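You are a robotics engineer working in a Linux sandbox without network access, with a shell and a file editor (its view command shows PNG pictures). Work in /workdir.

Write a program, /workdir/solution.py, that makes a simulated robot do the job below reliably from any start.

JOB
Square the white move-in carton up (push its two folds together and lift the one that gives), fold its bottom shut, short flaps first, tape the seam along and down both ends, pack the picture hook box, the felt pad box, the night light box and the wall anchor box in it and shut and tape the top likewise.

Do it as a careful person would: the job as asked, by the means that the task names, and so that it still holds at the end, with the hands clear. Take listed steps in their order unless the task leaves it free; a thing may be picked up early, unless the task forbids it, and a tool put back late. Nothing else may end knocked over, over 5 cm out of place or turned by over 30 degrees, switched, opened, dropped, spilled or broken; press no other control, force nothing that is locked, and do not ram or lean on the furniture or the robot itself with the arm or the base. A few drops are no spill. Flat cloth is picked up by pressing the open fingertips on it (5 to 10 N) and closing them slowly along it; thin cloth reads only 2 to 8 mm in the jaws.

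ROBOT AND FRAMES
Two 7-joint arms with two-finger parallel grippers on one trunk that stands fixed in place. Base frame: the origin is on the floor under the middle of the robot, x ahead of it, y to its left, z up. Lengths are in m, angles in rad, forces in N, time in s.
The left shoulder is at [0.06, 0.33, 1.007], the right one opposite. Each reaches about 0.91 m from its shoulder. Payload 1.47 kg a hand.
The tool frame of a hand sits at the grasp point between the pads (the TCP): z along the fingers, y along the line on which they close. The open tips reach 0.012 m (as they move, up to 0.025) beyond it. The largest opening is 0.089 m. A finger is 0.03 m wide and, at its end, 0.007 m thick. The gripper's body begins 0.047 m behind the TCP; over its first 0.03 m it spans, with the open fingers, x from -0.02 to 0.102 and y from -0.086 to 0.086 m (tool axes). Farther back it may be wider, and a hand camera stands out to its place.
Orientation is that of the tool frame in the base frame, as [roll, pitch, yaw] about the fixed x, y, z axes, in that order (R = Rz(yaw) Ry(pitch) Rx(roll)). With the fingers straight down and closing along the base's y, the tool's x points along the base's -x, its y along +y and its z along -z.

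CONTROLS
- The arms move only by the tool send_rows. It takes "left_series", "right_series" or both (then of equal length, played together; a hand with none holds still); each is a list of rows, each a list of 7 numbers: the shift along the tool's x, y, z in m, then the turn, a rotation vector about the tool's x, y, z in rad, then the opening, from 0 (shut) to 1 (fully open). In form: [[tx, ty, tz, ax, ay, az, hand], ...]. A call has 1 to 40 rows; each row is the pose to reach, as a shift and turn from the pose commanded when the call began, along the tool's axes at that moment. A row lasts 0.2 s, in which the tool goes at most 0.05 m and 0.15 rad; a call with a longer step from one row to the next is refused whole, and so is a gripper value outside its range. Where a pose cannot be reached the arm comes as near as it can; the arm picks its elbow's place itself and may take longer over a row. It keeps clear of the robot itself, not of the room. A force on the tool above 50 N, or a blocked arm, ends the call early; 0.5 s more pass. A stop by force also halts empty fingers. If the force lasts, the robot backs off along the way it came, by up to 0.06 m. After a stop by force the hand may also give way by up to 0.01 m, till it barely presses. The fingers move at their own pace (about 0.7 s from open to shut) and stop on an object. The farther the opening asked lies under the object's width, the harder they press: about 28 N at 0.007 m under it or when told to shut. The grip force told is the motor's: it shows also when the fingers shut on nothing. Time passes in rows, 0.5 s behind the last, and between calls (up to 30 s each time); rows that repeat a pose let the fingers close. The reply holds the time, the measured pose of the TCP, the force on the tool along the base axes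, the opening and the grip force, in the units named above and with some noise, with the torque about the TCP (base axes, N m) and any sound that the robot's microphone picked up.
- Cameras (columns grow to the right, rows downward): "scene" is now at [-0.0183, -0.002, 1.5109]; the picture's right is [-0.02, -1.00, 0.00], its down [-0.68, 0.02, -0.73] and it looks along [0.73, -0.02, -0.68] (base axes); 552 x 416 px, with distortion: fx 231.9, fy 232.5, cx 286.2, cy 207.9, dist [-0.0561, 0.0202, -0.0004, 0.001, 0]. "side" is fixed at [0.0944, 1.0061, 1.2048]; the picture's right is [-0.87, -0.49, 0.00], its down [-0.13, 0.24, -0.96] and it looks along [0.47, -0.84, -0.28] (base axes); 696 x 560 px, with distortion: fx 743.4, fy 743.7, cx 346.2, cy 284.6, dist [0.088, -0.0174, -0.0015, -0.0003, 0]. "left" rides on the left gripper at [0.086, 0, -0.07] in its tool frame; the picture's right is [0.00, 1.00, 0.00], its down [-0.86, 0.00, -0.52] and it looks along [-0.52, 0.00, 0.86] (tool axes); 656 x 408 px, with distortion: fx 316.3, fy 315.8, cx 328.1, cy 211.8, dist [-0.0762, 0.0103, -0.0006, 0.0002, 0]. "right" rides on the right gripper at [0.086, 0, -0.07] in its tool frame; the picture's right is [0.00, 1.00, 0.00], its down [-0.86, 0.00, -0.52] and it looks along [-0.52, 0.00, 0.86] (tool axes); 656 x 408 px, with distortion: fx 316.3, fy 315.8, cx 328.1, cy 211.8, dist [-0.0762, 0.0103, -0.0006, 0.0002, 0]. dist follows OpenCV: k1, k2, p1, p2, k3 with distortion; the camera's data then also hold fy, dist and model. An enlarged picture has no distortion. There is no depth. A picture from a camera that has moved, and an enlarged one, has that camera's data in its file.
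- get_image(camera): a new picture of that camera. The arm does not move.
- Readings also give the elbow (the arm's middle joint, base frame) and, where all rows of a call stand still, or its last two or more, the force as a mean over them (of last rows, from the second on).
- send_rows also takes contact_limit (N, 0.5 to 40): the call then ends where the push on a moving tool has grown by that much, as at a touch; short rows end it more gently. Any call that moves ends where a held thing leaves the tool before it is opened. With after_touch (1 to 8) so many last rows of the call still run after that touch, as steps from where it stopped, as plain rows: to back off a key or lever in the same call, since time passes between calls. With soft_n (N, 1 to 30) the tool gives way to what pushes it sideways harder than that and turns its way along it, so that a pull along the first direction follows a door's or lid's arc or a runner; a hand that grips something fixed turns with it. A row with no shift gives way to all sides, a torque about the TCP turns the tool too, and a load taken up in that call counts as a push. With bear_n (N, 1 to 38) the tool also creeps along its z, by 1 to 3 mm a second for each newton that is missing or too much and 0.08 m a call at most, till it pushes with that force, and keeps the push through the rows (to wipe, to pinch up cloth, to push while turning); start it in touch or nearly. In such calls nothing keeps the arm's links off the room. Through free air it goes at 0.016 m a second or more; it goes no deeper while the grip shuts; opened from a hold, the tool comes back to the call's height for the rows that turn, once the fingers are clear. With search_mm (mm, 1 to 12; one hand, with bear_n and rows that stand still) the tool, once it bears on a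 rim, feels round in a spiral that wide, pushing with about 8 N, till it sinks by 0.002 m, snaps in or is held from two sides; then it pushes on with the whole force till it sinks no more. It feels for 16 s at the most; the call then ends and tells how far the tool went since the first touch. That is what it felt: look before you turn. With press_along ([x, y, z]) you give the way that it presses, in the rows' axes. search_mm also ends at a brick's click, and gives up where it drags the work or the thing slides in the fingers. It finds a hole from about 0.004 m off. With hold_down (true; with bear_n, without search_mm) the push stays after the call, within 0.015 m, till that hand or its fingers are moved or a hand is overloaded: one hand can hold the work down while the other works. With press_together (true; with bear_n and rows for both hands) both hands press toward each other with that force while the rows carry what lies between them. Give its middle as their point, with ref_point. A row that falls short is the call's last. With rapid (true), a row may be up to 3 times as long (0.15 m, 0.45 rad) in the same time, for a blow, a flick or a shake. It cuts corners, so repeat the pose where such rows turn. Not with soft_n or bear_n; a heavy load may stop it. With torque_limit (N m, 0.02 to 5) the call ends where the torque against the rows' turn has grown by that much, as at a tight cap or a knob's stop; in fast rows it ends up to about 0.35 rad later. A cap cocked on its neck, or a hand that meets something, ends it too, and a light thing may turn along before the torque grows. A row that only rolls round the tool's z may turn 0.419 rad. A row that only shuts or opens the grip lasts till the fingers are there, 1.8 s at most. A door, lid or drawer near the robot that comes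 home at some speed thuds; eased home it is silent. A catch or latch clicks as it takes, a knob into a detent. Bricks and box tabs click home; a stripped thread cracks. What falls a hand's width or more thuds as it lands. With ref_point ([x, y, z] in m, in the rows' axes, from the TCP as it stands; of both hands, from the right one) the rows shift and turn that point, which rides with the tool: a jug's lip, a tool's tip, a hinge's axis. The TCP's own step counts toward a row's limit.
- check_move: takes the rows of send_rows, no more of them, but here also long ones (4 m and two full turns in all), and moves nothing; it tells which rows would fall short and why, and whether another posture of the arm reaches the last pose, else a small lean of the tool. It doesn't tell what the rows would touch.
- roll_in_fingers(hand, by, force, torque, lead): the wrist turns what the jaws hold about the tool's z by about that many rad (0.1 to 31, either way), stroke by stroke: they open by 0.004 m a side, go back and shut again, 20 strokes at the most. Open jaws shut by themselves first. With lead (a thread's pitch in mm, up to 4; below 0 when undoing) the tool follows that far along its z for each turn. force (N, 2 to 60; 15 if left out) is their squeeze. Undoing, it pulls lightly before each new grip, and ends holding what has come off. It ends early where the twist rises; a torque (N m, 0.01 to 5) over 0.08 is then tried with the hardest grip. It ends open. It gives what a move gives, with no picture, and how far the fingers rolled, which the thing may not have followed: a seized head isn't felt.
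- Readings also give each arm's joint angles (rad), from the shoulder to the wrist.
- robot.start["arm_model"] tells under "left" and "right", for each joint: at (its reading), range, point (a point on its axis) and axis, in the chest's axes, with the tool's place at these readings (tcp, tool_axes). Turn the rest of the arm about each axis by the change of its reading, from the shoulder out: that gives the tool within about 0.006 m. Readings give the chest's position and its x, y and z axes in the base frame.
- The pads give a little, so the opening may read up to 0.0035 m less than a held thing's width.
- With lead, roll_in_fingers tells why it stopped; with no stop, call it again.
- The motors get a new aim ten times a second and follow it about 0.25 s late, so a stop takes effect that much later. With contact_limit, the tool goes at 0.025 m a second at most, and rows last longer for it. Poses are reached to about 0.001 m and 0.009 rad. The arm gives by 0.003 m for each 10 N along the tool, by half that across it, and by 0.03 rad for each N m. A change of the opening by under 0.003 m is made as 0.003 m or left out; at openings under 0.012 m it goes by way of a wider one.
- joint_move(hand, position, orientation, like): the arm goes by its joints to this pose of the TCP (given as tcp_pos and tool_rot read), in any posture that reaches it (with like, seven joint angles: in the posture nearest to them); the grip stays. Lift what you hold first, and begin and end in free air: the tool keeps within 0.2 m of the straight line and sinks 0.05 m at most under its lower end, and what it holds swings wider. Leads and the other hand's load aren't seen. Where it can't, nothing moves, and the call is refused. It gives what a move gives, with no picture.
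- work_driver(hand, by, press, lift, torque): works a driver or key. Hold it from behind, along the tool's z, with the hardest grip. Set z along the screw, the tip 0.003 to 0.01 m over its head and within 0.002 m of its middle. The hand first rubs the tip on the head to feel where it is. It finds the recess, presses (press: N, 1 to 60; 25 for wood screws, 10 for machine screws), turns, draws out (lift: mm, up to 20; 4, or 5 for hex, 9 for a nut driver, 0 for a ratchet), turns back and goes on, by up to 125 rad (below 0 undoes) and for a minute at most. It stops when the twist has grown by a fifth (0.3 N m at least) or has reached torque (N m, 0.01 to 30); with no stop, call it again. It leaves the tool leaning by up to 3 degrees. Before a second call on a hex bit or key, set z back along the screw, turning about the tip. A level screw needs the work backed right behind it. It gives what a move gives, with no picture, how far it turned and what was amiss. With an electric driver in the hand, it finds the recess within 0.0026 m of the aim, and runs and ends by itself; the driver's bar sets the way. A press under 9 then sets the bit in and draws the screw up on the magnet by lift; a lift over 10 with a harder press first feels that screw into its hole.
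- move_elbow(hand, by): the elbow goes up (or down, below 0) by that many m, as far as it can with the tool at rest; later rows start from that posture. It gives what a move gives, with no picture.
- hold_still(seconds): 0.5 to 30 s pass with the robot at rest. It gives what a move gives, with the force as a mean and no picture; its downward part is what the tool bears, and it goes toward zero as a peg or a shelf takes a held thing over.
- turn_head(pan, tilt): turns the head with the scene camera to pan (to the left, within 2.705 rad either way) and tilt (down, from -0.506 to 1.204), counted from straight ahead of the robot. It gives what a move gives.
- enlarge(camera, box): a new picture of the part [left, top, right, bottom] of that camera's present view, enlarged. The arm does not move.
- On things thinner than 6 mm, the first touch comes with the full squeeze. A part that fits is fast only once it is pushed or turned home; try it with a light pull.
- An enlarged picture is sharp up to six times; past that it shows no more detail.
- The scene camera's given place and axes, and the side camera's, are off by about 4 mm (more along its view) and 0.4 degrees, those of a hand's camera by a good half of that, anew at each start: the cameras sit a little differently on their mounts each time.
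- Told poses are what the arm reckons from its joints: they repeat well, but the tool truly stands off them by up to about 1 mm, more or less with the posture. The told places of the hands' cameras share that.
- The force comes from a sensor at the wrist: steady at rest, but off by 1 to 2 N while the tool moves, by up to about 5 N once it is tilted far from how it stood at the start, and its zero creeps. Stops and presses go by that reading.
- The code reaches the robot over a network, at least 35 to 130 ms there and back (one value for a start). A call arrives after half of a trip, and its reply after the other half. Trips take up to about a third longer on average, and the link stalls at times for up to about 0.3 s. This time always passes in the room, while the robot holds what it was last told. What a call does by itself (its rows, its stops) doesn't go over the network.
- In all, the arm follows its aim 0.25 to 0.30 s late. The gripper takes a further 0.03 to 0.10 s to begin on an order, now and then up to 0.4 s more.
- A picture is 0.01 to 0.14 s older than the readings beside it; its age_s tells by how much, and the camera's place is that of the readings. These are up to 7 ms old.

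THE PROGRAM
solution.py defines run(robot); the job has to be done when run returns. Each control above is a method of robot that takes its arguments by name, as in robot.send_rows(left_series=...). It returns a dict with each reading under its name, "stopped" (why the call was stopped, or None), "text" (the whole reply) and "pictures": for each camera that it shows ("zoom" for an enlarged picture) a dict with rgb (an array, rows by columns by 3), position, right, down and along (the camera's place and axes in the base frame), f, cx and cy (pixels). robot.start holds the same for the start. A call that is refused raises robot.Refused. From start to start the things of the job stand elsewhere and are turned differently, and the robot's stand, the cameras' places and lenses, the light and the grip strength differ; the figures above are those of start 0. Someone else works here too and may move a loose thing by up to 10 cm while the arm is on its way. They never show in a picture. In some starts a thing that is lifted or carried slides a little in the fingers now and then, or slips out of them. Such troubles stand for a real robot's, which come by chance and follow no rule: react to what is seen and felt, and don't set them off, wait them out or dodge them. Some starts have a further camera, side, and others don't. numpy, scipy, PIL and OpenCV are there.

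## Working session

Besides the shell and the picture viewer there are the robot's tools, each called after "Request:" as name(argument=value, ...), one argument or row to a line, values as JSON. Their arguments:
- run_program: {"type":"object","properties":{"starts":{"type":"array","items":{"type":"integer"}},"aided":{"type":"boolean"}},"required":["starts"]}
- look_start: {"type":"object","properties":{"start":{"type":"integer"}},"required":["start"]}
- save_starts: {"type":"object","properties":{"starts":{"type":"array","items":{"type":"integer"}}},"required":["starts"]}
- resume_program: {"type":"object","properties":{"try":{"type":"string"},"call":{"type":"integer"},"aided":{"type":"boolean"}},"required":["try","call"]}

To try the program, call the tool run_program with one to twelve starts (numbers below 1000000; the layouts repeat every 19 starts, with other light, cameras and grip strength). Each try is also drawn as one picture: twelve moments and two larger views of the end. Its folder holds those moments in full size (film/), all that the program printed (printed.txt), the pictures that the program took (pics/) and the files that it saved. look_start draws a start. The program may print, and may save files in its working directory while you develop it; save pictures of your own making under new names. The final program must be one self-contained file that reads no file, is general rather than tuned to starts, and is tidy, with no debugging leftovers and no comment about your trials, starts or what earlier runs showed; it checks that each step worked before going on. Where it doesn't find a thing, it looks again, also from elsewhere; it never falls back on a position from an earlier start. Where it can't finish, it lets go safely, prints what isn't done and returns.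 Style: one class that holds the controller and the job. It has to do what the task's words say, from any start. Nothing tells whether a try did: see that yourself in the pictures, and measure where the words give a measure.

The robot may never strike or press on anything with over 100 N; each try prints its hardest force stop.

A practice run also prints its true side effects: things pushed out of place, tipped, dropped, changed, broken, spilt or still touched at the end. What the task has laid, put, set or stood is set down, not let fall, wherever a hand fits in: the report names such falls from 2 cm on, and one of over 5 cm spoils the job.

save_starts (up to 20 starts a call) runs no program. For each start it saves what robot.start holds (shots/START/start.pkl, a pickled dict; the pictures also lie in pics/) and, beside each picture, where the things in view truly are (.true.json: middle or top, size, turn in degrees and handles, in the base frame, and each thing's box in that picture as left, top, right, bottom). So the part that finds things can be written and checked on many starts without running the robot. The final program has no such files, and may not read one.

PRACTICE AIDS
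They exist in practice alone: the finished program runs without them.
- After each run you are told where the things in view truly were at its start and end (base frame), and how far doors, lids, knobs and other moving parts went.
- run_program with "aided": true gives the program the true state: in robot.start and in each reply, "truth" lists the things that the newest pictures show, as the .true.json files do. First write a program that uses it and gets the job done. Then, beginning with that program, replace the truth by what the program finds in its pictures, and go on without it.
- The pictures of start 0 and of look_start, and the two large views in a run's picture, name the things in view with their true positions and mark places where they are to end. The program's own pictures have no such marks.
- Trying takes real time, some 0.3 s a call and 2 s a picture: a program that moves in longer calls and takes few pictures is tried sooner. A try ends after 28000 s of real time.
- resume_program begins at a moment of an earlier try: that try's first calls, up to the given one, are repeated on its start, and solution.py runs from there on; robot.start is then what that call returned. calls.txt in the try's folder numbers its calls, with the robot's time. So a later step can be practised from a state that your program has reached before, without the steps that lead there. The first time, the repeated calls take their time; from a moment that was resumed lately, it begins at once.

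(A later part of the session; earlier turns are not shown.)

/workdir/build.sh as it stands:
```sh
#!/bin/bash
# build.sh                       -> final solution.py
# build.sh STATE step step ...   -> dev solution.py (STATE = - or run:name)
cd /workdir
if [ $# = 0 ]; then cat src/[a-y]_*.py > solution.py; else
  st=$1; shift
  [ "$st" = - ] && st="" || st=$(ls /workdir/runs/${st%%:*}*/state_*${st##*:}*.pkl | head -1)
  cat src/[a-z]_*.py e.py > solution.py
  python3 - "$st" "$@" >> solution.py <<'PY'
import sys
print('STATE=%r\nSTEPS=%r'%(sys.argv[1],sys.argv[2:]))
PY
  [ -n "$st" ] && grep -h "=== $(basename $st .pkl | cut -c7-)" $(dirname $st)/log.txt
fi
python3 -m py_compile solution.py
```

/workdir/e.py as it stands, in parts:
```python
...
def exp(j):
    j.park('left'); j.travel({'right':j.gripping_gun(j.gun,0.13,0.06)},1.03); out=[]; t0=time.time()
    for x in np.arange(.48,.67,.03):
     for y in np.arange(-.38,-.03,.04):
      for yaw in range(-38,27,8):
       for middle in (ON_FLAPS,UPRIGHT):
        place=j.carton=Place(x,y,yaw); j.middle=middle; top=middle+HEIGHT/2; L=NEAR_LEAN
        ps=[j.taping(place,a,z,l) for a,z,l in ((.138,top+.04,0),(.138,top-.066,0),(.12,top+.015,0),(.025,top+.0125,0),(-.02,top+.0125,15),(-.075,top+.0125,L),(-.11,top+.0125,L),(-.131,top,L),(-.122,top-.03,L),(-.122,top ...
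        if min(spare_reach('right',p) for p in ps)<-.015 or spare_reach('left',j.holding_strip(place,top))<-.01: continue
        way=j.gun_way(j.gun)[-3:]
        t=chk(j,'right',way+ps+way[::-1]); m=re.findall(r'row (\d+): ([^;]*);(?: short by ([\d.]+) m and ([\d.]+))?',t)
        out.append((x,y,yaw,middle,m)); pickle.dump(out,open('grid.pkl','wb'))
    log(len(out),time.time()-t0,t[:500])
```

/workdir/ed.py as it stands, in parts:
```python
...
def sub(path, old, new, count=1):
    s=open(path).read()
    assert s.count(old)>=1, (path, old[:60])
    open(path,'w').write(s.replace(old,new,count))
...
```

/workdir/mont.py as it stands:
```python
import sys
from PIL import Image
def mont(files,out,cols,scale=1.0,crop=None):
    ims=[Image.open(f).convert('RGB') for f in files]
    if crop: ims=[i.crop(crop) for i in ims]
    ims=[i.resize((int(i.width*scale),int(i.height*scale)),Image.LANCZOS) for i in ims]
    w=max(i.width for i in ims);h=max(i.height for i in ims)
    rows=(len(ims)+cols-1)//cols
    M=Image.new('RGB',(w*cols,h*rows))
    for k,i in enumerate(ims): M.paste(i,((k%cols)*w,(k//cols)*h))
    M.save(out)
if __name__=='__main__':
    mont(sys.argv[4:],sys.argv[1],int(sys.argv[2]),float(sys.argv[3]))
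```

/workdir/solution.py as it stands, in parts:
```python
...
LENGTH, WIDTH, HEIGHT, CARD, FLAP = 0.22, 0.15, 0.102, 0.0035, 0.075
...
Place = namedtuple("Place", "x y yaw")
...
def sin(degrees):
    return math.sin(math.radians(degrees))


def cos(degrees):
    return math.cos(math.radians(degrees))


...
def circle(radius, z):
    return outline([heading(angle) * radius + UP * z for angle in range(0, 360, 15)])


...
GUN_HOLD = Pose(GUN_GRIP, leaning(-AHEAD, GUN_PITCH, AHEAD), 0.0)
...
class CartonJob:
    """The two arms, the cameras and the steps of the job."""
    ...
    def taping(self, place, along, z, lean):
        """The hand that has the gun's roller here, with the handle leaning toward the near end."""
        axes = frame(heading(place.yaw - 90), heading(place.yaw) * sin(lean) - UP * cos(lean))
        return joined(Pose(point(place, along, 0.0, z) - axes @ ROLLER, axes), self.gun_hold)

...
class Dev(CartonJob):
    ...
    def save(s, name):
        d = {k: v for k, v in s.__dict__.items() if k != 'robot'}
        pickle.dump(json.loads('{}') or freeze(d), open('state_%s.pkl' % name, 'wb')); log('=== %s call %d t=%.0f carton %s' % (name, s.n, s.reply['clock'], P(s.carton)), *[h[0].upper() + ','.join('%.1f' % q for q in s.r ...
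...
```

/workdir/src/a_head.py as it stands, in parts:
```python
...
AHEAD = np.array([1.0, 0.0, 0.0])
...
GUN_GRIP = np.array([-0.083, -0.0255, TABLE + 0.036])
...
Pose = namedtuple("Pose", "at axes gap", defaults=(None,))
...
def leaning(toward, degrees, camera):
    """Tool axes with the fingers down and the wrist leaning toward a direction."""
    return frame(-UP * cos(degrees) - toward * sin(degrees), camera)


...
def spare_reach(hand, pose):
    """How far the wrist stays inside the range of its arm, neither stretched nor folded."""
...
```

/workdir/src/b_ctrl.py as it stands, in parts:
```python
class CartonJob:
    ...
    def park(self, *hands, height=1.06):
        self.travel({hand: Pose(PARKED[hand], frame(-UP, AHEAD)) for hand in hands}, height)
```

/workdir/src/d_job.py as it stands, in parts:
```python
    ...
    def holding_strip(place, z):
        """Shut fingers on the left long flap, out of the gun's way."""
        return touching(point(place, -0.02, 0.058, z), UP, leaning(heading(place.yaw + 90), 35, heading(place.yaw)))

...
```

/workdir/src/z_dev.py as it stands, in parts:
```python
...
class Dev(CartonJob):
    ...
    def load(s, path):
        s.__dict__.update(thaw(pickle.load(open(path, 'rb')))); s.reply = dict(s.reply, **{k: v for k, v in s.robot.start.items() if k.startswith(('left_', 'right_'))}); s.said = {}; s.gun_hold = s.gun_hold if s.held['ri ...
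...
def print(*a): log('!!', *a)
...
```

```bash
cd /workdir && cat src/z_dev.py; cat ed.py; cat dry.py; cat runs/067_start7/log.txt | cut -c1-600 | tail; python3 - <<'E'
import pickle,numpy as np
g=pickle.load(open('runs/067_start7/grid.pkl','rb'))
print(len(g))
for r in g[:400:12]: print(np.round(r[:4],3),r[4][:4])
E
```

```text
import pickle, json, time, traceback, os
from PIL import Image
np.set_printoptions(precision=4, suppress=True, linewidth=220)
LOG = open('log.txt', 'w')
def log(*a): LOG.write(' '.join(map(str, a)) + '\n'); LOG.flush()
def P(p): return '(%.4f,%.4f,%.1f)' % tuple(p) if p is not None else None
_fit = fit_edges
FITS = []
def fit_edges(picture, edges, guess, shift, turn):
    t = time.time(); r = _fit(picture, edges, guess, shift, turn)
    im = np.ascontiguousarray(picture['rgb']).copy()
    for a, b in edges:
        for k in np.linspace(0, 1, max(2, int(np.linalg.norm(b - a) / 0.008))):
            u = project(picture, placed(r[0], a + (b - a) * k)); cv2.circle(im, (int(u[0] * 16), int(u[1] * 16)), 14, (255, 0, 255), -1, cv2.LINE_AA, 4)
    FITS.append(1); Image.fromarray(im).save('fit_%03d.png' % len(FITS))
    log('  fit', len(FITS), P(guess), '->', P(r[0]), 'seen %.2f' % r[1], '%.1fs' % (time.time() - t))
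    return r
class Dev(CartonJob):
    def __init__(s, robot):
        s.lastf = {h: 0 for h in HANDS}; s.n = 0; s.T = {}; s.said = {}
        super().__init__(robot); s.truth(robot.start)
    def truth(s, r):
        s.cur = {t['name'].replace('white move-in carton', 'C').strip(): t for t in r.get('truth') or []}
        s.T.update(s.cur)
    def state(s):
        o = []
        for n, t in sorted(s.cur.items()):
            if 'now' in t:
                if n.endswith(('back wall', 'right wall')): continue
                k = ''.join(w[0] if w != 'back' else 'k' for w in n.split()[1:]); v = '%d' % round(t['now'])
            elif 'gun' in n and s.held['right']:
                p = s.pose('right'); A = np.diag([1, -1, -1]) @ GUN_HOLD.axes @ p.axes.T; c = A @ (np.array(t['centre']) - p.at); h = A @ (np.array(t['centre']) - t['handles'][0])
                k = 'inhand'; v = '%d,%d,%d/%d' % (*np.round(c * 500) * 2, round(math.degrees(math.atan2(h[2], h[0]))))
            elif 'centre' in t: k = n.split()[-2 if 'box' in n else -1][:4]; v = '%s/%d/%d' % (','.join('%.3f' % x for x in t['centre']), t.get('yaw', 0), t.get('tilt', 0))
            else: continue
            if s.said.get(k, '0') != v: o.append(k + '=' + v); s.said[k] = v
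        return ' '.join(o)
    def call(s, control, **a):
        r = super().call(control, **a); s.n += 1; s.truth(r)
        if 'left_tcp_pos' in r and control not in ('enlarge', 'get_image'):
            hs = [h for h in HANDS if h + '_series' in a or a.get('hand') == h or np.linalg.norm(s.force(h) - s.lastf[h]) > 2.5]
            for h in hs: s.lastf[h] = s.force(h)
            extra = [l[:150] for l in r['text'].split('\n') if not l.startswith(('clock', 'left_', 'right_', 'chest', 'head', 'left joints', 'right joints', 'stops so far'))]
            extra = ['TOUCH' if 'as much as was asked' in e else e for e in extra]
            if control == 'joint_move': extra.append('JOINTMOVE')
            log(s.n, *['%s%s F%s%s' % (h[0].upper(), ','.join('%.3f' % x for x in r[h + '_tcp_pos']), ','.join('%.1f' % x for x in s.force(h)), ' w%.4f' % r[h + '_width'] if r[h + '_finger_force'] > 3 and r[h + '_width'] > 0.001 else '') for h in hs], *extra, '|', s.state())
        else:
            st = s.state()
            if st: log(s.n, control, '|', st)
        return r
    def withdraw(s):
        log('  where', *[l.split(', in ')[-1] + ':' + l.split('line ')[1].split(',')[0] for l in traceback.format_exc().split('\n') if 'File' in l]); s.save('trouble%d' % s.n); super().withdraw()
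    def correct_sight(s, seen, true):
        super().correct_sight(seen, true); log('  sight', true - seen, s.sight_error)
    def note(s, *a): log('  note', *a)
    def best_spot(s, wish, yaws, zones, foot, poses, swept=None):
        r = super().best_spot(wish, yaws, zones, foot, poses, swept)
        log('  spot', P(wish), '->', P(r), 'room %.3f foot %.3f reach' % (s.room(placed(r, zones)[None])[0], placed(r, foot)[:, 0].min() - s.table_edge), np.round([spare_reach(h, p) for h, p in poses(r)], 3))
        im = np.repeat(np.clip(128 + s.clearance * 1500, 0, 255).astype(np.uint8)[..., None], 3, 2); im[s.clearance < 0] = (200, 0, 0)
        for q in ((placed(r, zones)[:, :2] - MAP_CORNER) / MAP_CELL).astype(int): im[q[0], q[1]] = (0, 0, 255)
        im[int((s.table_edge - MAP_CORNER[0]) / MAP_CELL)] = (0, 255, 0)
        Image.fromarray(im[::-1, ::-1]).save('spot_%03d.png' % s.n)
        return r
    def save(s, name):
        d = {k: v for k, v in s.__dict__.items() if k != 'robot'}
        pickle.dump(json.loads('{}') or freeze(d), open('state_%s.pkl' % name, 'wb')); log('=== %s call %d t=%.0f carton %s' % (name, s.n, s.reply['clock'], P(s.carton)), *[h[0].upper() + ','.join('%.1f' % q for q in s.reply[h + '_joint angles']) for h in HANDS])
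    def load(s, path):
        s.__dict__.update(thaw(pickle.load(open(path, 'rb')))); s.reply = dict(s.reply, **{k: v for k, v in s.robot.start.items() if k.startswith(('left_', 'right_'))}); s.said = {}; s.gun_hold = s.gun_hold if s.held['right'] else GUN_HOLD
    def snap(s, at, radius=0.25): s.look_at(np.array(at, float), radius)
def freeze(o):
    if o is GUN: return {'__gun': 1}
    if isinstance(o, (Pose, Place, Box)): return {'__nt': type(o).__name__, 'v': [freeze(x) for x in o]}
    if isinstance(o, dict): return {k: freeze(v) for k, v in o.items()}
    if isinstance(o, (list, tuple)): return type(o)(freeze(x) for x in o)
    return o
def thaw(o):
    if isinstance(o, dict) and '__gun' in o: return GUN
    if isinstance(o, dict): return globals()[o['__nt']](*[thaw(x) for x in o['v']]) if '__nt' in o else {k: thaw(v) for k, v in o.items()}
    if isinstance(o, (list, tuple)): return type(o)(thaw(x) for x in o)
    return o
def print(*a): log('!!', *a)
def run(robot):
    j = Dev(robot)
    if STATE: j.load(STATE)
    todo = [s for _, steps in j.stages() for s in steps]
    steps = []
    for s in STEPS:
        m = re.fullmatch(r'(\d*):(\d*)(!?)', s)
        steps += [(i, todo[i], m.group(3)) for i in range(int(m.group(1) or 0), int(m.group(2) or len(todo)))] if m else [(None, s, '!')]
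    try:
        for k, (i, step, once) in enumerate(steps):
            if i is None:
                j.save('x%d' % k); exec(step if '(' in step else 'j.%s()' % step, dict(globals(), j=j))
            else:
                j.save('s%02d' % i); step() if once else j.attempt(step)
        j.save('end')
    except Exception:
        log(*[l.strip()[-70:] for l in traceback.format_exc().split('\n')[1:] if 'File' in l][2:], traceback.format_exc().split('\n')[-2]); j.save('fail')
        if j.carton: j.snap(point(j.carton, z=0.85), 0.35)
import re
def sub(path, old, new, count=1):
    s=open(path).read()
    assert s.count(old)>=1, (path, old[:60])
    open(path,'w').write(s.replace(old,new,count))
def cut(path, start, end, new):
    s=open(path).read(); i=s.index(start); k=s.index(end,i+1) if end else len(s)
    open(path,'w').write(s[:i]+new+s[k:])
A,B,C,D,E,Z=('/workdir/src/%s.py'%n for n in ('a_head','b_ctrl','c_see','d_job','e_run','z_dev'))
# dry run of the dev solution.py on a kinematic fake robot: python3 dry.py [starts]
import os,sys,pickle,json,glob,inspect,tempfile
os.chdir(tempfile.mkdtemp()); G={}
exec(compile(open('/workdir/solution.py').read(),'solution.py','exec'),G); globals().update({k:v for k,v in G.items() if k!='print'})
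def truth(n):
    T={}
    for f in glob.glob('/workdir/shots/%d/pics/*.true.json'%n):
        d=json.load(open(f)); d=d if isinstance(d,list) else d.get('things',d)
        for t in d: T[t['name']]=t
    return T
class Fake:
    class Refused(Exception): pass
    def __init__(s,n):
        s.start=pickle.load(open('/workdir/shots/%d/start.pkl'%n,'rb')); s.r=dict(s.start); s.worst={}; s.calls=0
    def rep(s,**k): s.calls+=1; return dict(s.r,text='heard rip snap',stopped=None,**k)
    def send_rows(s,**a):
        for h in HANDS:
            rows=a.get(h+'_series')
            if not rows: continue
            assert len(rows)<=40
            at=np.array(s.r[h+'_tcp_pos']); R=Rotation.from_euler('xyz',s.r[h+'_tool_rot']); last=np.zeros(6)
            for r in rows:
                assert np.linalg.norm(r[:3]-last[:3])<=.0501; last=np.array(r[:6])
                p=Pose(at+R.apply(r[:3]),(R*Rotation.from_rotvec(r[3:6])).as_matrix()); sp=float(spare_reach(h,p))
                if sp<0:
                    key=next(f.function for f in inspect.stack()[1:] if f.function not in('call','send','move','go','nudge','travel','play','roll','hover','touch'))+'.'+h[0]; s.worst[key]=min(s.worst.get(key,(1,)),(round(sp,3),round(float(p.at[2]),2)))
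            s.r[h+'_tcp_pos']=p.at; s.r[h+'_tool_rot']=Rotation.from_matrix(p.axes).as_euler('xyz'); s.r[h+'_finger_force']=20
            s.r[h+'_width']=r[6]*OPEN+.005 if r[6]>0.01 else 0.023
            tw=swing_twist(p.axes)[1]; tw=LEAST_TWIST[h]+(tw-LEAST_TWIST[h])%360
            s.r[h+'_joint angles']=[0]*6+[SIDES[h]*math.radians(tw-bearing(p.at-SHOULDERS[h]))]
        return s.rep()
    def hold_still(s,**a): return s.rep()
    turn_head=hold_still
    def get_image(s,camera,**a): return s.rep(pictures={camera:s.start['pictures'][camera]})
    enlarge=get_image
def play(n):
    T=truth(n); rob=Fake(n); G['fit_edges']=lambda p,e,g,*a:(g,0.9)
    def tp(name): t=T[name]; return Place(*t['centre'][:2],t['yaw'])
    class J(G['Dev']):
        def force(s,h): return np.array([0.,9,-5])
        def press(s,*a,**k): return True
        def touch(s,h,by,newtons=2.0): s.nudge(h,by*(1 if newtons==4 else .5)); return newtons!=4
        def find_flat(s): return FL
        def find_gun(s): return GU
        def find_box(s,box): return s.aside.get(box) or tp(box.name)
        def put_aside(s,h):
            b=s.held[h]; super().put_aside(h); s.aside[b]=s.lastspot; rob.worst['aside '+b.name[:4]+h[0]]=tuple(np.round(s.lastspot,2).tolist())
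        def best_spot(s,*a):
            r=s.lastspot=super().best_spot(*a)
            if os.environ.get('V'): print('   ',np.round(r,2),'room %.3f foot %.3f'%(s.room(placed(r,a[2])[None])[0],placed(r,a[3])[:,0].min()-s.table_edge),np.round([1000*spare_reach(h,p) for h,p in a[4](r)]).astype(int))
            return r
        def find_tube(s): s.k=getattr(s,'k',0)+1; return 2 if s.k==1 else 86
        def find_carton(s,m,*f,**k): s.flaps=f[0]; return s.carton
        def check_tape(s): pass
        def save(s,name): pass
        def map_table(s,flat=None):
            taken=np.zeros(MAP_SHAPE,np.uint8)
            def put(pl,l,w): a,c=local(pl,MAP); taken[(abs(a)<l/2)&(abs(c)<w/2)]=1
            put(Place(*np.mean([T[b.name]['centre'][:2] for b in BOXES],0),T[BOXES[0].name]['yaw']),.2,.23); put(Place(*point(GU,-.035)[:2],GU.yaw),.31,.09)
            if flat: super().map_table(flat)
            put(Place(PLAC[n]+.2,-.2,0),.4,.45)
            if not flat: put(s.carton,.26,.3)
            s.clearance=MAP_CELL*(cv2.distanceTransform(1-taken,cv2.DIST_L2,5)-cv2.distanceTransform(taken,cv2.DIST_L2,5))
    FL,GU=LAY[n]; J.aside={}; j=J(rob)
    for _,steps in j.stages():
        for st in steps:
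            st()
            if getattr(st,'__name__','') in('swing_round','turn_upright'): rob.worst[st.__name__[:2]]=tuple(np.round(j.carton,2).tolist())
    print(n,rob.calls,' '.join('%s=%s'%kv for kv in rob.worst.items()).replace(', ',','))
PLAC=dict(enumerate([.89,.8,.92,.88,.83,.92,.91,.85,.91,.9,.84,.84,.88,.85,.89,.91,.88,.85,.92]))
if not os.path.exists('/workdir/lay.pkl'):
    LAY={}
    GUNS=[(.78,-.60,0),(.67,-.6,0),(.76,-.58,0),(.72,-.66,0),(.7,-.58,-6),(.76,-.62,0),(.7,-.5,15),(.68,-.53,8),(.79,-.52,12),(.63,-.56,8),(.73,-.63,0),(.63,-.62,2),(.68,-.63,0),(.72,-.55,18),(.75,-.6,3),(.77,-.69,0),(.78,-.52,22),(.67,-.51,24),(.79,-.52,7)]
    for n in range(19):
        T=truth(n); t=T['white move-in carton inside']; b=T['white move-in carton back wall'] if 'white move-in carton back wall' in T else None
        y=t['yaw']; pl=Place(*t['top'][:2],y); LAY[n]=(tuple([*point(pl,.075,.045)[:2],y]),GUNS[n])
    pickle.dump(LAY,open('/workdir/lay.pkl','wb'))
LAY={n:(Place(*a),Place(*b)) for n,(a,b) in pickle.load(open('/workdir/lay.pkl','rb')).items()}
for n in map(int,sys.argv[1:] or range(19)): play(n)
=== x0 call 13 t=17 carton (0.6236,-0.2555,-94.6) L-0.3,-0.7,-0.2,2.3,-0.1,1.5,-0.4 R0.2,-0.7,-0.7,2.2,-0.4,1.6,-0.3
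14 L0.299,0.470,1.080 F-0.2,0.0,0.0 | 
15 R0.531,-0.540,0.906 F0.4,-0.4,0.2 | 
301 250.70525240898132 every row is in reach
=== end call 15 t=24 carton (0.6600,-0.0600,26.0) L-0.3,-0.7,-0.2,2.3,-0.1,1.5,-0.4 R0.7,0.1,-1.1,2.3,0.5,0.6,-0.8
301
[  0.48   -0.38  -14.      0.866] [('13', "the arm would meet the robot's body", '0.039', '0.0')]
[ 0.48  -0.34  -6.     0.793] []
[ 0.48  -0.3   10.     0.866] []
[ 0.48  -0.26  26.     0.793] []
[ 0.48  -0.18  10.     0.793] []
[ 0.48  -0.14  26.     0.793] []
[  0.48   -0.06  -30.      0.793] []
[  0.51   -0.34  -14.      0.793] [('11', "the arm would meet the robot's body", '0.009', '0.0')]
[ 0.51  -0.3   18.     0.793] [('4', 'the arm is stretched', '0.023', '0.0')]
[  0.51   -0.18  -38.      0.866] []
[ 0.51  -0.14  10.     0.793] [('11', "the arm would meet the robot's body", '0.023', '0.0')]
[  0.51   -0.06  -38.      0.866] [('10', "the arm would meet the robot's body", '0.012', '0.0')]
[ 0.54  -0.38  -6.     0.793] []
[ 0.54  -0.26  10.     0.793] []
[  0.54   -0.14  -38.      0.866] []
[  0.54   -0.1   -22.      0.793] [('10', "the arm would meet the robot's body", '0.023', '0.0')]
[  0.57   -0.34  -14.      0.793] []
[  0.57   -0.18  -30.      0.866] [('13', "the arm would meet the robot's body", '0.024', '0.0')]
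[  0.57   -0.1   -38.      0.793] [('9', "the arm would meet the robot's body", '0.02', '0.087')]
[  0.57   -0.06  -22.      0.793] [('13', 'joint 2, 5 at its end (1 is at the shoulder)', '0.024', '0.0')]
[  0.6    -0.14  -30.      0.866] []
[ 0.6   -0.1   -6.     0.866] []
[  0.63   -0.18  -22.      0.866] []
[  0.63   -0.1   -22.      0.866] []
[ 0.63  -0.06  -6.     0.793] [('4', 'the arm is stretched', '0.016', '0.0')]
[  0.66   -0.06  -14.      0.793] []
```

```bash
cd /workdir && python3 - <<'E'
import pickle,numpy as np
g=pickle.load(open('runs/067_start7/grid.pkl','rb'))
from collections import defaultdict
D=defaultdict(dict)
for x,y,yaw,m,f in g:
    D[(round(m,2),round(x,2),round(y,2))][yaw]=f
def code(f):
    if not f: return '  .   '
    r,why,d,a=f[0]
    c='B' if 'body' in why else 'S' if 'stretched' in why else 'J' if 'joint' in why else '?'
    return '%s%2s:%2d'%(c,r,min(99,float(d or 0)*1000))
for m in (0.87,0.79):
    print('middle',m,'   '+' '.join('%6d'%y for y in range(-38,27,8)))
    for k in sorted(D):
        if k[0]==m: print('%.2f %5.2f    '%k[1:],' '.join(code(D[k][y]) if y in D[k] else '      ' for y in range(-38,27,8)))
E
```

```text
middle 0.87       -38    -30    -22    -14     -6      2     10     18     26
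0.48 -0.38                          B13:39   .      .    S 4:28              
0.48 -0.34                          B11:20   .      .      .    S 3: 7       
0.48 -0.30                                 B11: 9   .      .    S 3: 7       
0.48 -0.26                                        B13:32   .    S 3: 7 S 3:37
0.48 -0.22                                        B11: 8   .    S 3: 7 S 3:37
0.48 -0.18     B13:11                                      .    S 3: 7 S 3:37
0.48 -0.14       .    B12:14                                    S 3: 7 S 3:37
0.48 -0.10       .      .                                       S 3: 7 S 3:37
0.48 -0.06       .      .    J17: 7                                    S 3:37
0.51 -0.38                            .      .                               
0.51 -0.34                            .      .      .                        
0.51 -0.30                                   .      .    S 4:11              
0.51 -0.26                                          .      .                 
0.51 -0.22                                          .      .    S 3: 7       
0.51 -0.18       .                                         .    S 3: 7       
0.51 -0.14       .    B13:36                             B13:21 S 3: 7       
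0.51 -0.10       .      .    B13:34                             S 3: 7       
0.51 -0.06     B10:12   .      .    B13:27                      S 3: 7       
0.54 -0.38                            .                                      
0.54 -0.34                          B13:12   .                               
0.54 -0.30                                   .    S 4:22                     
0.54 -0.26                                          .                        
0.54 -0.22     B12: 8                               .                        
0.54 -0.18       .    B12: 5                             S 4:30              
0.54 -0.14       .      .                                S 4:12              
0.54 -0.10       .      .    B13:19                      S 4:13              
0.54 -0.06     B10:12   .      .    J17:39                                   
0.57 -0.34                            .                                      
0.57 -0.30                                 S 4:18                            
0.57 -0.26                                 B13:10                            
0.57 -0.18       .    B13:24                      S 4:23                     
0.57 -0.14       .      .    J17: 7                                          
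0.57 -0.10     B13:38   .    B13: 4   .                                      
0.57 -0.06     B11:26   .      .      .      .                               
0.60 -0.18              .      .                                             
0.60 -0.14              .      .                                             
0.60 -0.10     B12:18   .      .      .      .                               
0.60 -0.06     B10:23 B14:83   .      .      .                               
0.63 -0.18                     .      .                                      
0.63 -0.14              .      .      .                                      
0.63 -0.10              .      .      .                                      
0.63 -0.06              .      .      .                                      
0.66 -0.14                     .                                             
0.66 -0.10                     .                                             
0.66 -0.06                     .                                             
middle 0.79       -38    -30    -22    -14     -6      2     10     18     26
0.48 -0.38                          B11:15   .      .      .    S 4:18       
0.48 -0.34                          B10:34   .      .      .      .    S 4:22
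0.48 -0.30                                 B10: 6   .      .      .      .   
0.48 -0.26                                        B11:12   .      .      .   
0.48 -0.22                                        B11:27   .      .    J 4:99
0.48 -0.18     B 9:37                                      .      .      .   
0.48 -0.14       .    B 9:31                                      .      .   
0.48 -0.10       .      .                                         .    B11:21
0.48 -0.06       .      .    B14:27 B10:36                             B 9: 9
0.51 -0.38                            .      .      .                        
0.51 -0.34                          B11: 9   .      .      .                 
0.51 -0.30                                   .      .      .    S 4:23       
0.51 -0.26                                          .      .      .          
0.51 -0.22                                        B13:36   .      .          
0.51 -0.18     B 9:14                                      .      .    S 4:35
0.51 -0.14       .    B 9:19                             B11:23   .    S 4:29
0.51 -0.10       .      .    B 9: 7                               .          
0.51 -0.06     B 9:21   .    B14:26 B10:10                        .          
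0.54 -0.38                            .      .                               
0.54 -0.34                          B11:12   .      .                        
0.54 -0.30                                   .      .                        
0.54 -0.26                                          .      .                 
0.54 -0.22     J10:34                               .      .                 
0.54 -0.18     B14:18 B 9: 4                               .                 
0.54 -0.14       .    B14:43 B10: 6                        .                 
0.54 -0.10       .      .    B10:23 J17: 9                                   
0.54 -0.06     B 9:36   .    B14:13 J11:11                                   
0.57 -0.34                            .    S 4: 8                            
0.57 -0.30                                   .                               
0.57 -0.26                                 B11:24 S 4:11                     
0.57 -0.22     J13:37 B11:17                        .                        
0.57 -0.18       .    B10:16   .                  B11:12                     
0.57 -0.14       .    B14:31 J11: 9                                          
0.57 -0.10     B 9:20   .    B11:18   .                                      
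0.57 -0.06     B 9:35 B14:14 J13:24   .      .                               
0.60 -0.26                                 B 9:25                            
0.60 -0.22              .                                                    
0.60 -0.18            J12:17   .                                             
0.60 -0.14     B 9: 5 J13:25   .                                             
0.60 -0.10     B 9:16 B16:21 J12:22   .                                      
0.60 -0.06     B 9:26 B10:37 J12: 6   .      .                               
0.63 -0.22                     .                                             
0.63 -0.18                     .                                             
0.63 -0.14            J12: 6   .      .    S 4:21                            
0.63 -0.10            B11:17   .      .    S 4:15                            
0.63 -0.06       .      .      .      .    S 4:16                            
0.66 -0.18                     .    S 4:19                                   
0.66 -0.14                     .    S 4:11                                   
0.66 -0.10                     .    B10:16                                   
0.66 -0.06              .      .      .                                      
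```

```bash
cd /workdir && cat > g.py <<'E'
import os,sys,pickle,tempfile
os.chdir(tempfile.mkdtemp()); G={}
exec(compile(open('/workdir/solution.py').read(),'solution.py','exec'),G); globals().update({k:v for k,v in G.items() if k!='print'})
j=CartonJob.__new__(CartonJob); j.gun_hold=GUN_HOLD
E
cat > g1.py <<'E'
exec(open('/workdir/g.py').read())
g=pickle.load(open('/workdir/runs/067_start7/grid.pkl','rb'))
im=np.full((700,1400,3),255,np.uint8)
for x,y,yaw,m,f in g:
    p=j.taping(Place(x,y,yaw),-.122,m+HEIGHT/2-.066,63); w=p.at-.247*p.axes[:,2]
    bad=[r for r in f if 8<=int(r[0])<=19]
    if f and int(f[0][0])<8: continue
    c=(0,160,0) if not bad else (255,0,0) if 'body' in bad[0][1] else (0,0,255)
    o=0 if m>0.82 else 700
    u=(int(o+350-(w[1]+.33)*900),int(500-(w[0]-.06)*900))
    cv2.circle(im,u,4,c,-1); cv2.line(im,u,(int(u[0]-12*sin(yaw)),int(u[1]-12*cos(yaw))),c,1)
for o in (0,700):
    for r in (.1,.15,.2,.25): cv2.circle(im,(o+350,500),int(r*900),(180,180,180),1)
Image.fromarray(im).save('/workdir/v/a.png')
S=pickle.load(open('/workdir/shots/7/start.pkl','rb'))
for k,v in S['arm_model']['right'].items() if isinstance(S['arm_model']['right'],dict) else enumerate(S['arm_model']['right']): print(k,v)
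E
python3 g1.py
```

```text
at [1.65003, -0.4845, -1.20724, 2.0635, -0.46932, 1.29503, -2.51938]
range [[-3.05433, 3.05433], [-2.02458, 2.05949], [-3.05433, 3.05433], [-0.05236, 3.15905], [-3.05433, 3.05433], [-1.65806, 3.10669], [-3.05433, 3.05433]]
point [[0.06, -0.33, 0.0], [0.06, -0.33, 0.0], [0.0708, -0.466, 0.2593], [0.1184, -0.4457, 0.268], [0.4218, -0.271, 0.2411], [0.4218, -0.271, 0.2411], [0.4835, -0.2267, 0.1441]]
axis [[0.0, 0.0, 1.0], [-0.9969, -0.0791, 0.0], [0.0368, -0.4643, 0.8849], [-0.42, 0.7963, 0.4353], [0.7815, 0.5612, -0.2726], [-0.5832, 0.8123, 0.0002], [-0.0004, 0.0, -1.0]]
slides [False, False, False, False, False, False, False]
tcp [0.4835, -0.2267, -0.0057]
tool_axes [[-1.0, -0.0005, 0.0004], [-0.0005, 1.0, 0.0], [-0.0004, 0.0, -1.0]]
```

View /workdir/v/a.png

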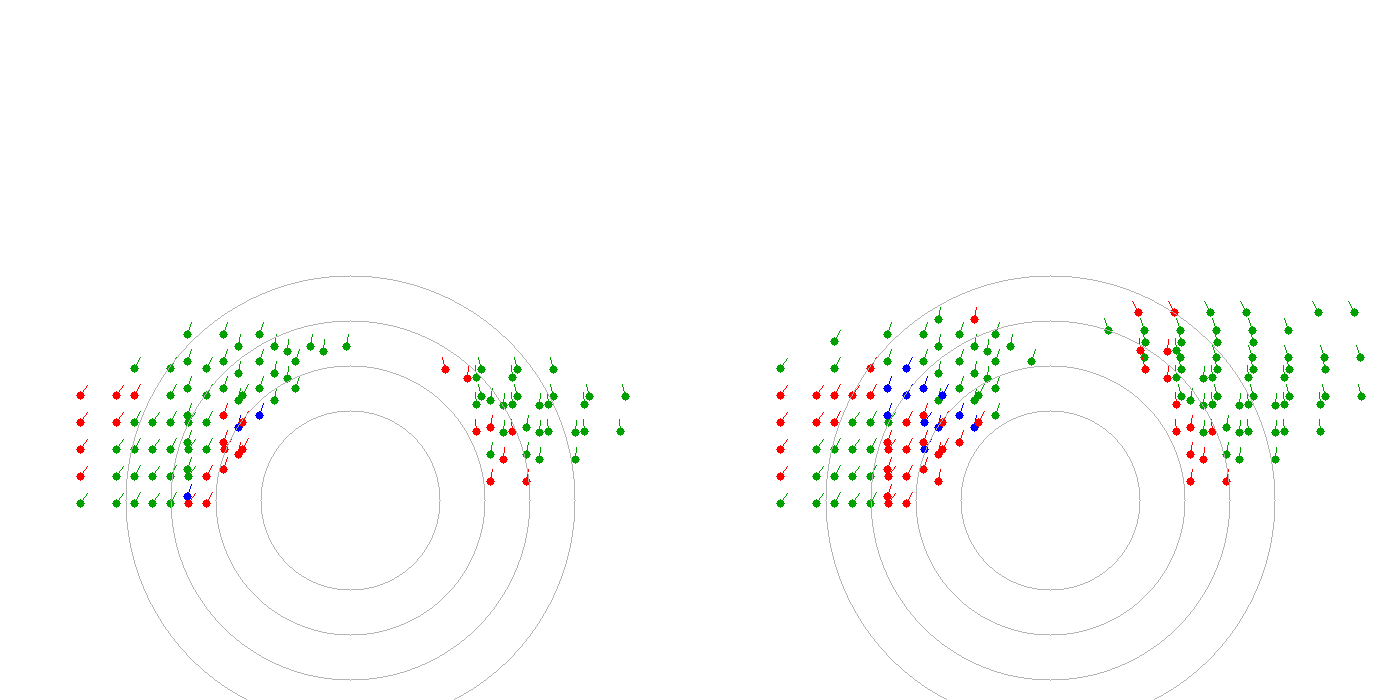

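```bash
cd /workdir; cat l.sh a.sh p.sh
```

```text
#!/bin/bash
# l.sh [run-number] : log of a run (N= tail lines, G= grep, A=1 all lines, S=start regex)
d=$(ls -d /workdir/runs/${1:-}* | sort | tail -1); echo $d
sed -n "/${S:-.}/,\$p" $d/log.txt | grep -E "${G:-.}" | ( [ -n "$A" ] && cat || grep -vE '^[0-9]+ ([LR][-0-9.,]+ F-?[01]\.[0-9],-?[01]\.[0-9],-?[01]\.[0-9] )*\| $' ) | sed -E 's/stopped in row ([0-9]+) \((.).* hand\): the held thing left.*measured one/LEFT-TOOL \2/' | cut -c1-${W:-230} | tail -${N:-100}
#!/bin/bash
# a.sh [run-number] : l.sh for every start of a run
n=${1:-$(ls /workdir/runs | sort | tail -1 | cut -c1-3)}
for d in $(ls /workdir/runs | grep "^$n" | sort -V); do d2=/workdir/runs/$d; echo "## $d"
sed -n "/${S:-.}/,\$p" $d2/log.txt | grep -E "${G:-.}" | ( [ -n "$A" ] && cat || grep -vE '^[0-9]+ ([LR][-0-9.,]+ F-?[01]\.[0-9],-?[01]\.[0-9],-?[01]\.[0-9] )*\| $' ) | sed -E 's/stopped in row ([0-9]+) \((.).* hand\): the held thing left.*measured one/LEFT-TOOL \2/' | cut -c1-${W:-230} | tail -${N:-100}; done
#!/bin/bash
# p.sh cols scale files-regex [run] : montage of pictures of the newest run -> v/a.png
d=$(ls -d /workdir/runs/${4:-}* | sort | tail -1)
f=$(ls $d/*.png $d/pics/*.png | grep -E "$3" | tail -${N:-12})
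python3 /workdir/mont.py /workdir/v/a.png $1 $2 $f && echo $f | tr ' ' '\n' | xargs -n1 basename | tr '\n' ' '
```

```bash
cd /workdir && python3 - <<'E'
from ed import *
sub('/workdir/e.py',"j.park('left'); j.travel","j.gun_hold=Pose(GUN_GRIP,leaning(-AHEAD,0,AHEAD),0.0); j.park('left'); j.travel")
sub('/workdir/e.py',"np.arange(.48,.67,.03)","np.arange(.50,.69,.03)")
sub('/workdir/e.py',"np.arange(-.38,-.03,.04)","np.arange(-.30,-.09,.05)")
sub('/workdir/e.py',"range(-38,27,8)","range(-30,11,8)")
sub('/workdir/e.py',"if min(spare_reach('right',p) for p in ps)<-.015 or spare_reach('left',j.holding_strip(place,top))<-.01: continue","if min(spare_reach('right',p) for p in ps)<-.015 or spare_reach('left',j.holding_strip(place,top))<-.01: continue")
E
cat > g2.py <<'E'
import pickle,sys,glob,numpy as np
g=pickle.load(open(glob.glob('/workdir/runs/%s*/grid.pkl'%sys.argv[1])[0],'rb'))
from collections import defaultdict
D=defaultdict(dict)
for x,y,yaw,m,f in g: D[(round(m,2),round(x,2),round(y,2))][yaw]=f
def code(f):
    if not f: return '  .   '
    r,why,d,a=f[0]
    c='B' if 'body' in why else 'S' if 'stretched' in why else 'J' if 'joint' in why else '?'
    return '%s%2s:%2d'%(c,r,min(99,float(d or 0)*1000))
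Y=sorted({r[2] for r in g})
for m in (0.87,0.79):
    print('middle',m,''.join('%7d'%y for y in Y))
    for k in sorted(D):
        if k[0]==m: print('%.2f %5.2f    '%k[1:],' '.join(code(D[k][y]) if y in D[k] else '      ' for y in Y).rstrip())
E
./build.sh 066_start7:x1 'exp(j)'
```

```text
=== x1 call 13 t=17 carton (0.6236,-0.2555,-94.6) L-0.3,-0.7,-0.2,2.3,-0.1,1.5,-0.4 R0.2,-0.7,-0.7,2.2,-0.4,1.6,-0.3
```

Request:
resume_program(
  try="066_start7",
  call=13,
)

```text
start 7: the program ran to its end; ended at 37 s after 186 calls; force stops 0; side effects: none; picture: runs/068_start7/film.png
truly, at the start (base frame, m): white move-in carton middle [0.632, -0.18, 0.742], turned -96.0 degrees; picture hook box middle [0.693, 0.198, 0.766], turned 173.0 degrees; white move-in carton inside top [0.588, -0.175, 0.818], turned -96.0 degrees; felt pad box middle [0.577, 0.211, 0.763], turned 173.0 degrees; night light box middle [0.681, 0.099, 0.768], turned 173.0 degrees; wall anchor box middle [0.566, 0.112, 0.765], turned 173.0 degrees; white move-in carton back bottom flap middle [0.529, -0.32, 0.751], turned to 0.0 degrees (shut 90.0, open 0.0); white move-in carton front bottom flap middle [0.544, -0.171, 0.742], turned to 0.0 degrees (shut 90.0, open 0.0); white move-in carton left bottom flap middle [0.551, -0.136, 0.748], turned to 0.0 degrees (shut 90.0, open 0.0); white move-in carton right bottom flap middle [0.53, -0.355, 0.744], turned to -0.0 degrees (shut 90.0, open 0.0); white move-in carton back wall middle [0.618, -0.329, 0.751], turned to 178.0 degrees (shut 90.0, open 0.0); white move-in carton left wall middle [0.636, -0.145, 0.748], turned to 2.0 degrees (shut 90.0, open 0.0); white move-in carton right wall middle [0.614, -0.364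, 0.744], turned to 2.0 degrees (shut 90.0, open 0.0); spares board middle [0.629, 0.155, 0.744], turned 173.0 degrees; white move-in carton back top flap middle [0.706, -0.337, 0.751], turned to 0.0 degrees (shut 90.0, open 0.0); white move-in carton front top flap middle [0.721, -0.188, 0.742], turned to 0.0 degrees (shut 90.0, open 0.0)
truly, at the end (base frame, m): picture hook box middle [0.693, 0.198, 0.766], turned 173.0 degrees; white move-in carton inside top [0.588, -0.175, 0.818], turned -96.0 degrees; felt pad box middle [0.577, 0.211, 0.763], turned 173.0 degrees; night light box middle [0.681, 0.099, 0.768], turned 173.0 degrees; wall anchor box middle [0.566, 0.112, 0.765], turned 173.0 degrees; red tape gun middle [0.58, -0.525, 0.769], turned 0.0 degrees; white move-in carton right bottom flap middle [0.53, -0.355, 0.744], turned to -0.0 degrees (shut 90.0, open 0.0); white move-in carton right wall middle [0.614, -0.364, 0.744], turned to 2.0 degrees (shut 90.0, open 0.0); white move-in carton back bottom flap middle [0.529, -0.32, 0.751], turned to 0.0 degrees (shut 90.0, open 0.0); white move-in carton back wall middle [0.618, -0.329, 0.751], turned to 178.0 degrees (shut 90.0, open 0.0); white move-in carton back top flap middle [0.706, -0.337, 0.751], turned to 0.0 degrees (shut 90.0, open 0.0); white move-in carton front bottom flap middle [0.544, -0.171, 0.742], turned to 0.0 degrees (shut 90.0, open 0.0); white move-in carton front top flap middle [0.721, -0.188, 0.742], turned to 0.0 degrees (shut 90.0, open 0.0); white move-in carton left bottom flap middle [0.551, -0.136, 0.748], turned to 0.0 degrees (shut 90.0, open 0.0); white move-in carton left wall middle [0.636, -0.145, 0.748], turned to 2.0 degrees (shut 90.0, open 0.0); orange crew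 t-shirt middle [0.941, -0.661, 0.786], its own corners (two of the hem, then the upper outer ends) [[0.984, -0.563, 0.742], [0.965, -0.595, 0.741], [0.901, -0.565, 0.771], [0.915, -0.566, 0.744]], the middle of its top edge [0.92, -0.72, 0.819], 12% lying open
truly, parts that move: white move-in carton back bottom flap turns from 90 (shut) to 0 (open) degrees: 0 at the start, 0 to 0 on the way, 0 at the end; white move-in carton front bottom flap turns from 90 (shut) to 0 (open) degrees: 0 at the start, 0 to 0 on the way, 0 at the end; white move-in carton left bottom flap turns from 90 (shut) to 0 (open) degrees: 0 at the start, 0 to 0 on the way, 0 at the end; white move-in carton right bottom flap turns from 90 (shut) to 0 (open) degrees: -0 at the start, -0 to -0 on the way, -0 at the end; white move-in carton back wall turns from 90 (shut) to 0 (open) degrees: 178 at the start, 178 to 178 on the way, 178 at the end; white move-in carton left wall turns from 90 (shut) to 0 (open) degrees: 2 at the start, 2 to 2 on the way, 2 at the end; white move-in carton right wall turns from 90 (shut) to 0 (open) degrees: 2 at the start, 2 to 2 on the way, 2 at the end; white move-in carton back top flap turns from 90 (shut) to 0 (open) degrees: 0 at the start, 0 to 0 on the way, 0 at the end
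```

```bash
cd /workdir && python3 g2.py 068
```

```text
middle 0.87     -30    -22    -14     -6      2     10
0.50 -0.30                     .      .      .      .
0.50 -0.25                            .      .      .
0.50 -0.20                                   .      .
0.50 -0.15       .                           .      .
0.50 -0.10     B12:31   .                           .
0.53 -0.30                     .      .      .    S 4:19
0.53 -0.25                            .      .      .
0.53 -0.20                            .      .      .
0.53 -0.15       .                           .      .
0.53 -0.10       .      .                    .      .
0.56 -0.30                     .      .    S 4:18
0.56 -0.25                     .      .      .
0.56 -0.20       .                    .      .
0.56 -0.15       .                    .      .    S 4:16
0.56 -0.10       .      .      .    B11: 9   .    S 4:10
0.59 -0.30                     .    S 4:13
0.59 -0.25                     .      .
0.59 -0.20       .             .      .    S 4:24
0.59 -0.15       .      .      .      .      .
0.59 -0.10       .      .      .      .      .
0.62 -0.25                     .
0.62 -0.20              .      .    S 4:15
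0.62 -0.15       .      .      .      .
0.62 -0.10       .      .      .      .
0.65 -0.20                     .
0.65 -0.15              .      .
0.65 -0.10              .      .
middle 0.79     -30    -22    -14     -6      2     10
0.50 -0.30                     .      .      .      .
0.50 -0.25                            .      .      .
0.50 -0.20                                   .      .
0.50 -0.15     B14:76                        .      .
0.50 -0.10     J16:53   .                           .
0.53 -0.30                     .      .      .      .
0.53 -0.25                            .      .      .
0.53 -0.20                            .      .      .
0.53 -0.15       .                           .      .
0.53 -0.10       .      .                    .      .
0.56 -0.30                     .      .      .
0.56 -0.25                     .      .      .    S 4:26
0.56 -0.20     B12:25                 .      .      .
0.56 -0.15       .    B11:24          .      .      .
0.56 -0.10       .      .    B11:12 B11:14   .      .
0.59 -0.30              .      .      .
0.59 -0.25                     .      .
0.59 -0.20       .             .      .      .
0.59 -0.15       .      .      .      .      .
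0.59 -0.10       .      .      .      .      .
0.62 -0.30                     .
0.62 -0.25              .      .    S 4:17
0.62 -0.20              .      .      .
0.62 -0.15       .      .      .      .
0.62 -0.10       .      .      .      .
0.65 -0.25                   S 4: 8
0.65 -0.20              .      .
0.65 -0.15              .      .
0.65 -0.10       .      .      .
0.68 -0.10              .    S 4:13
```

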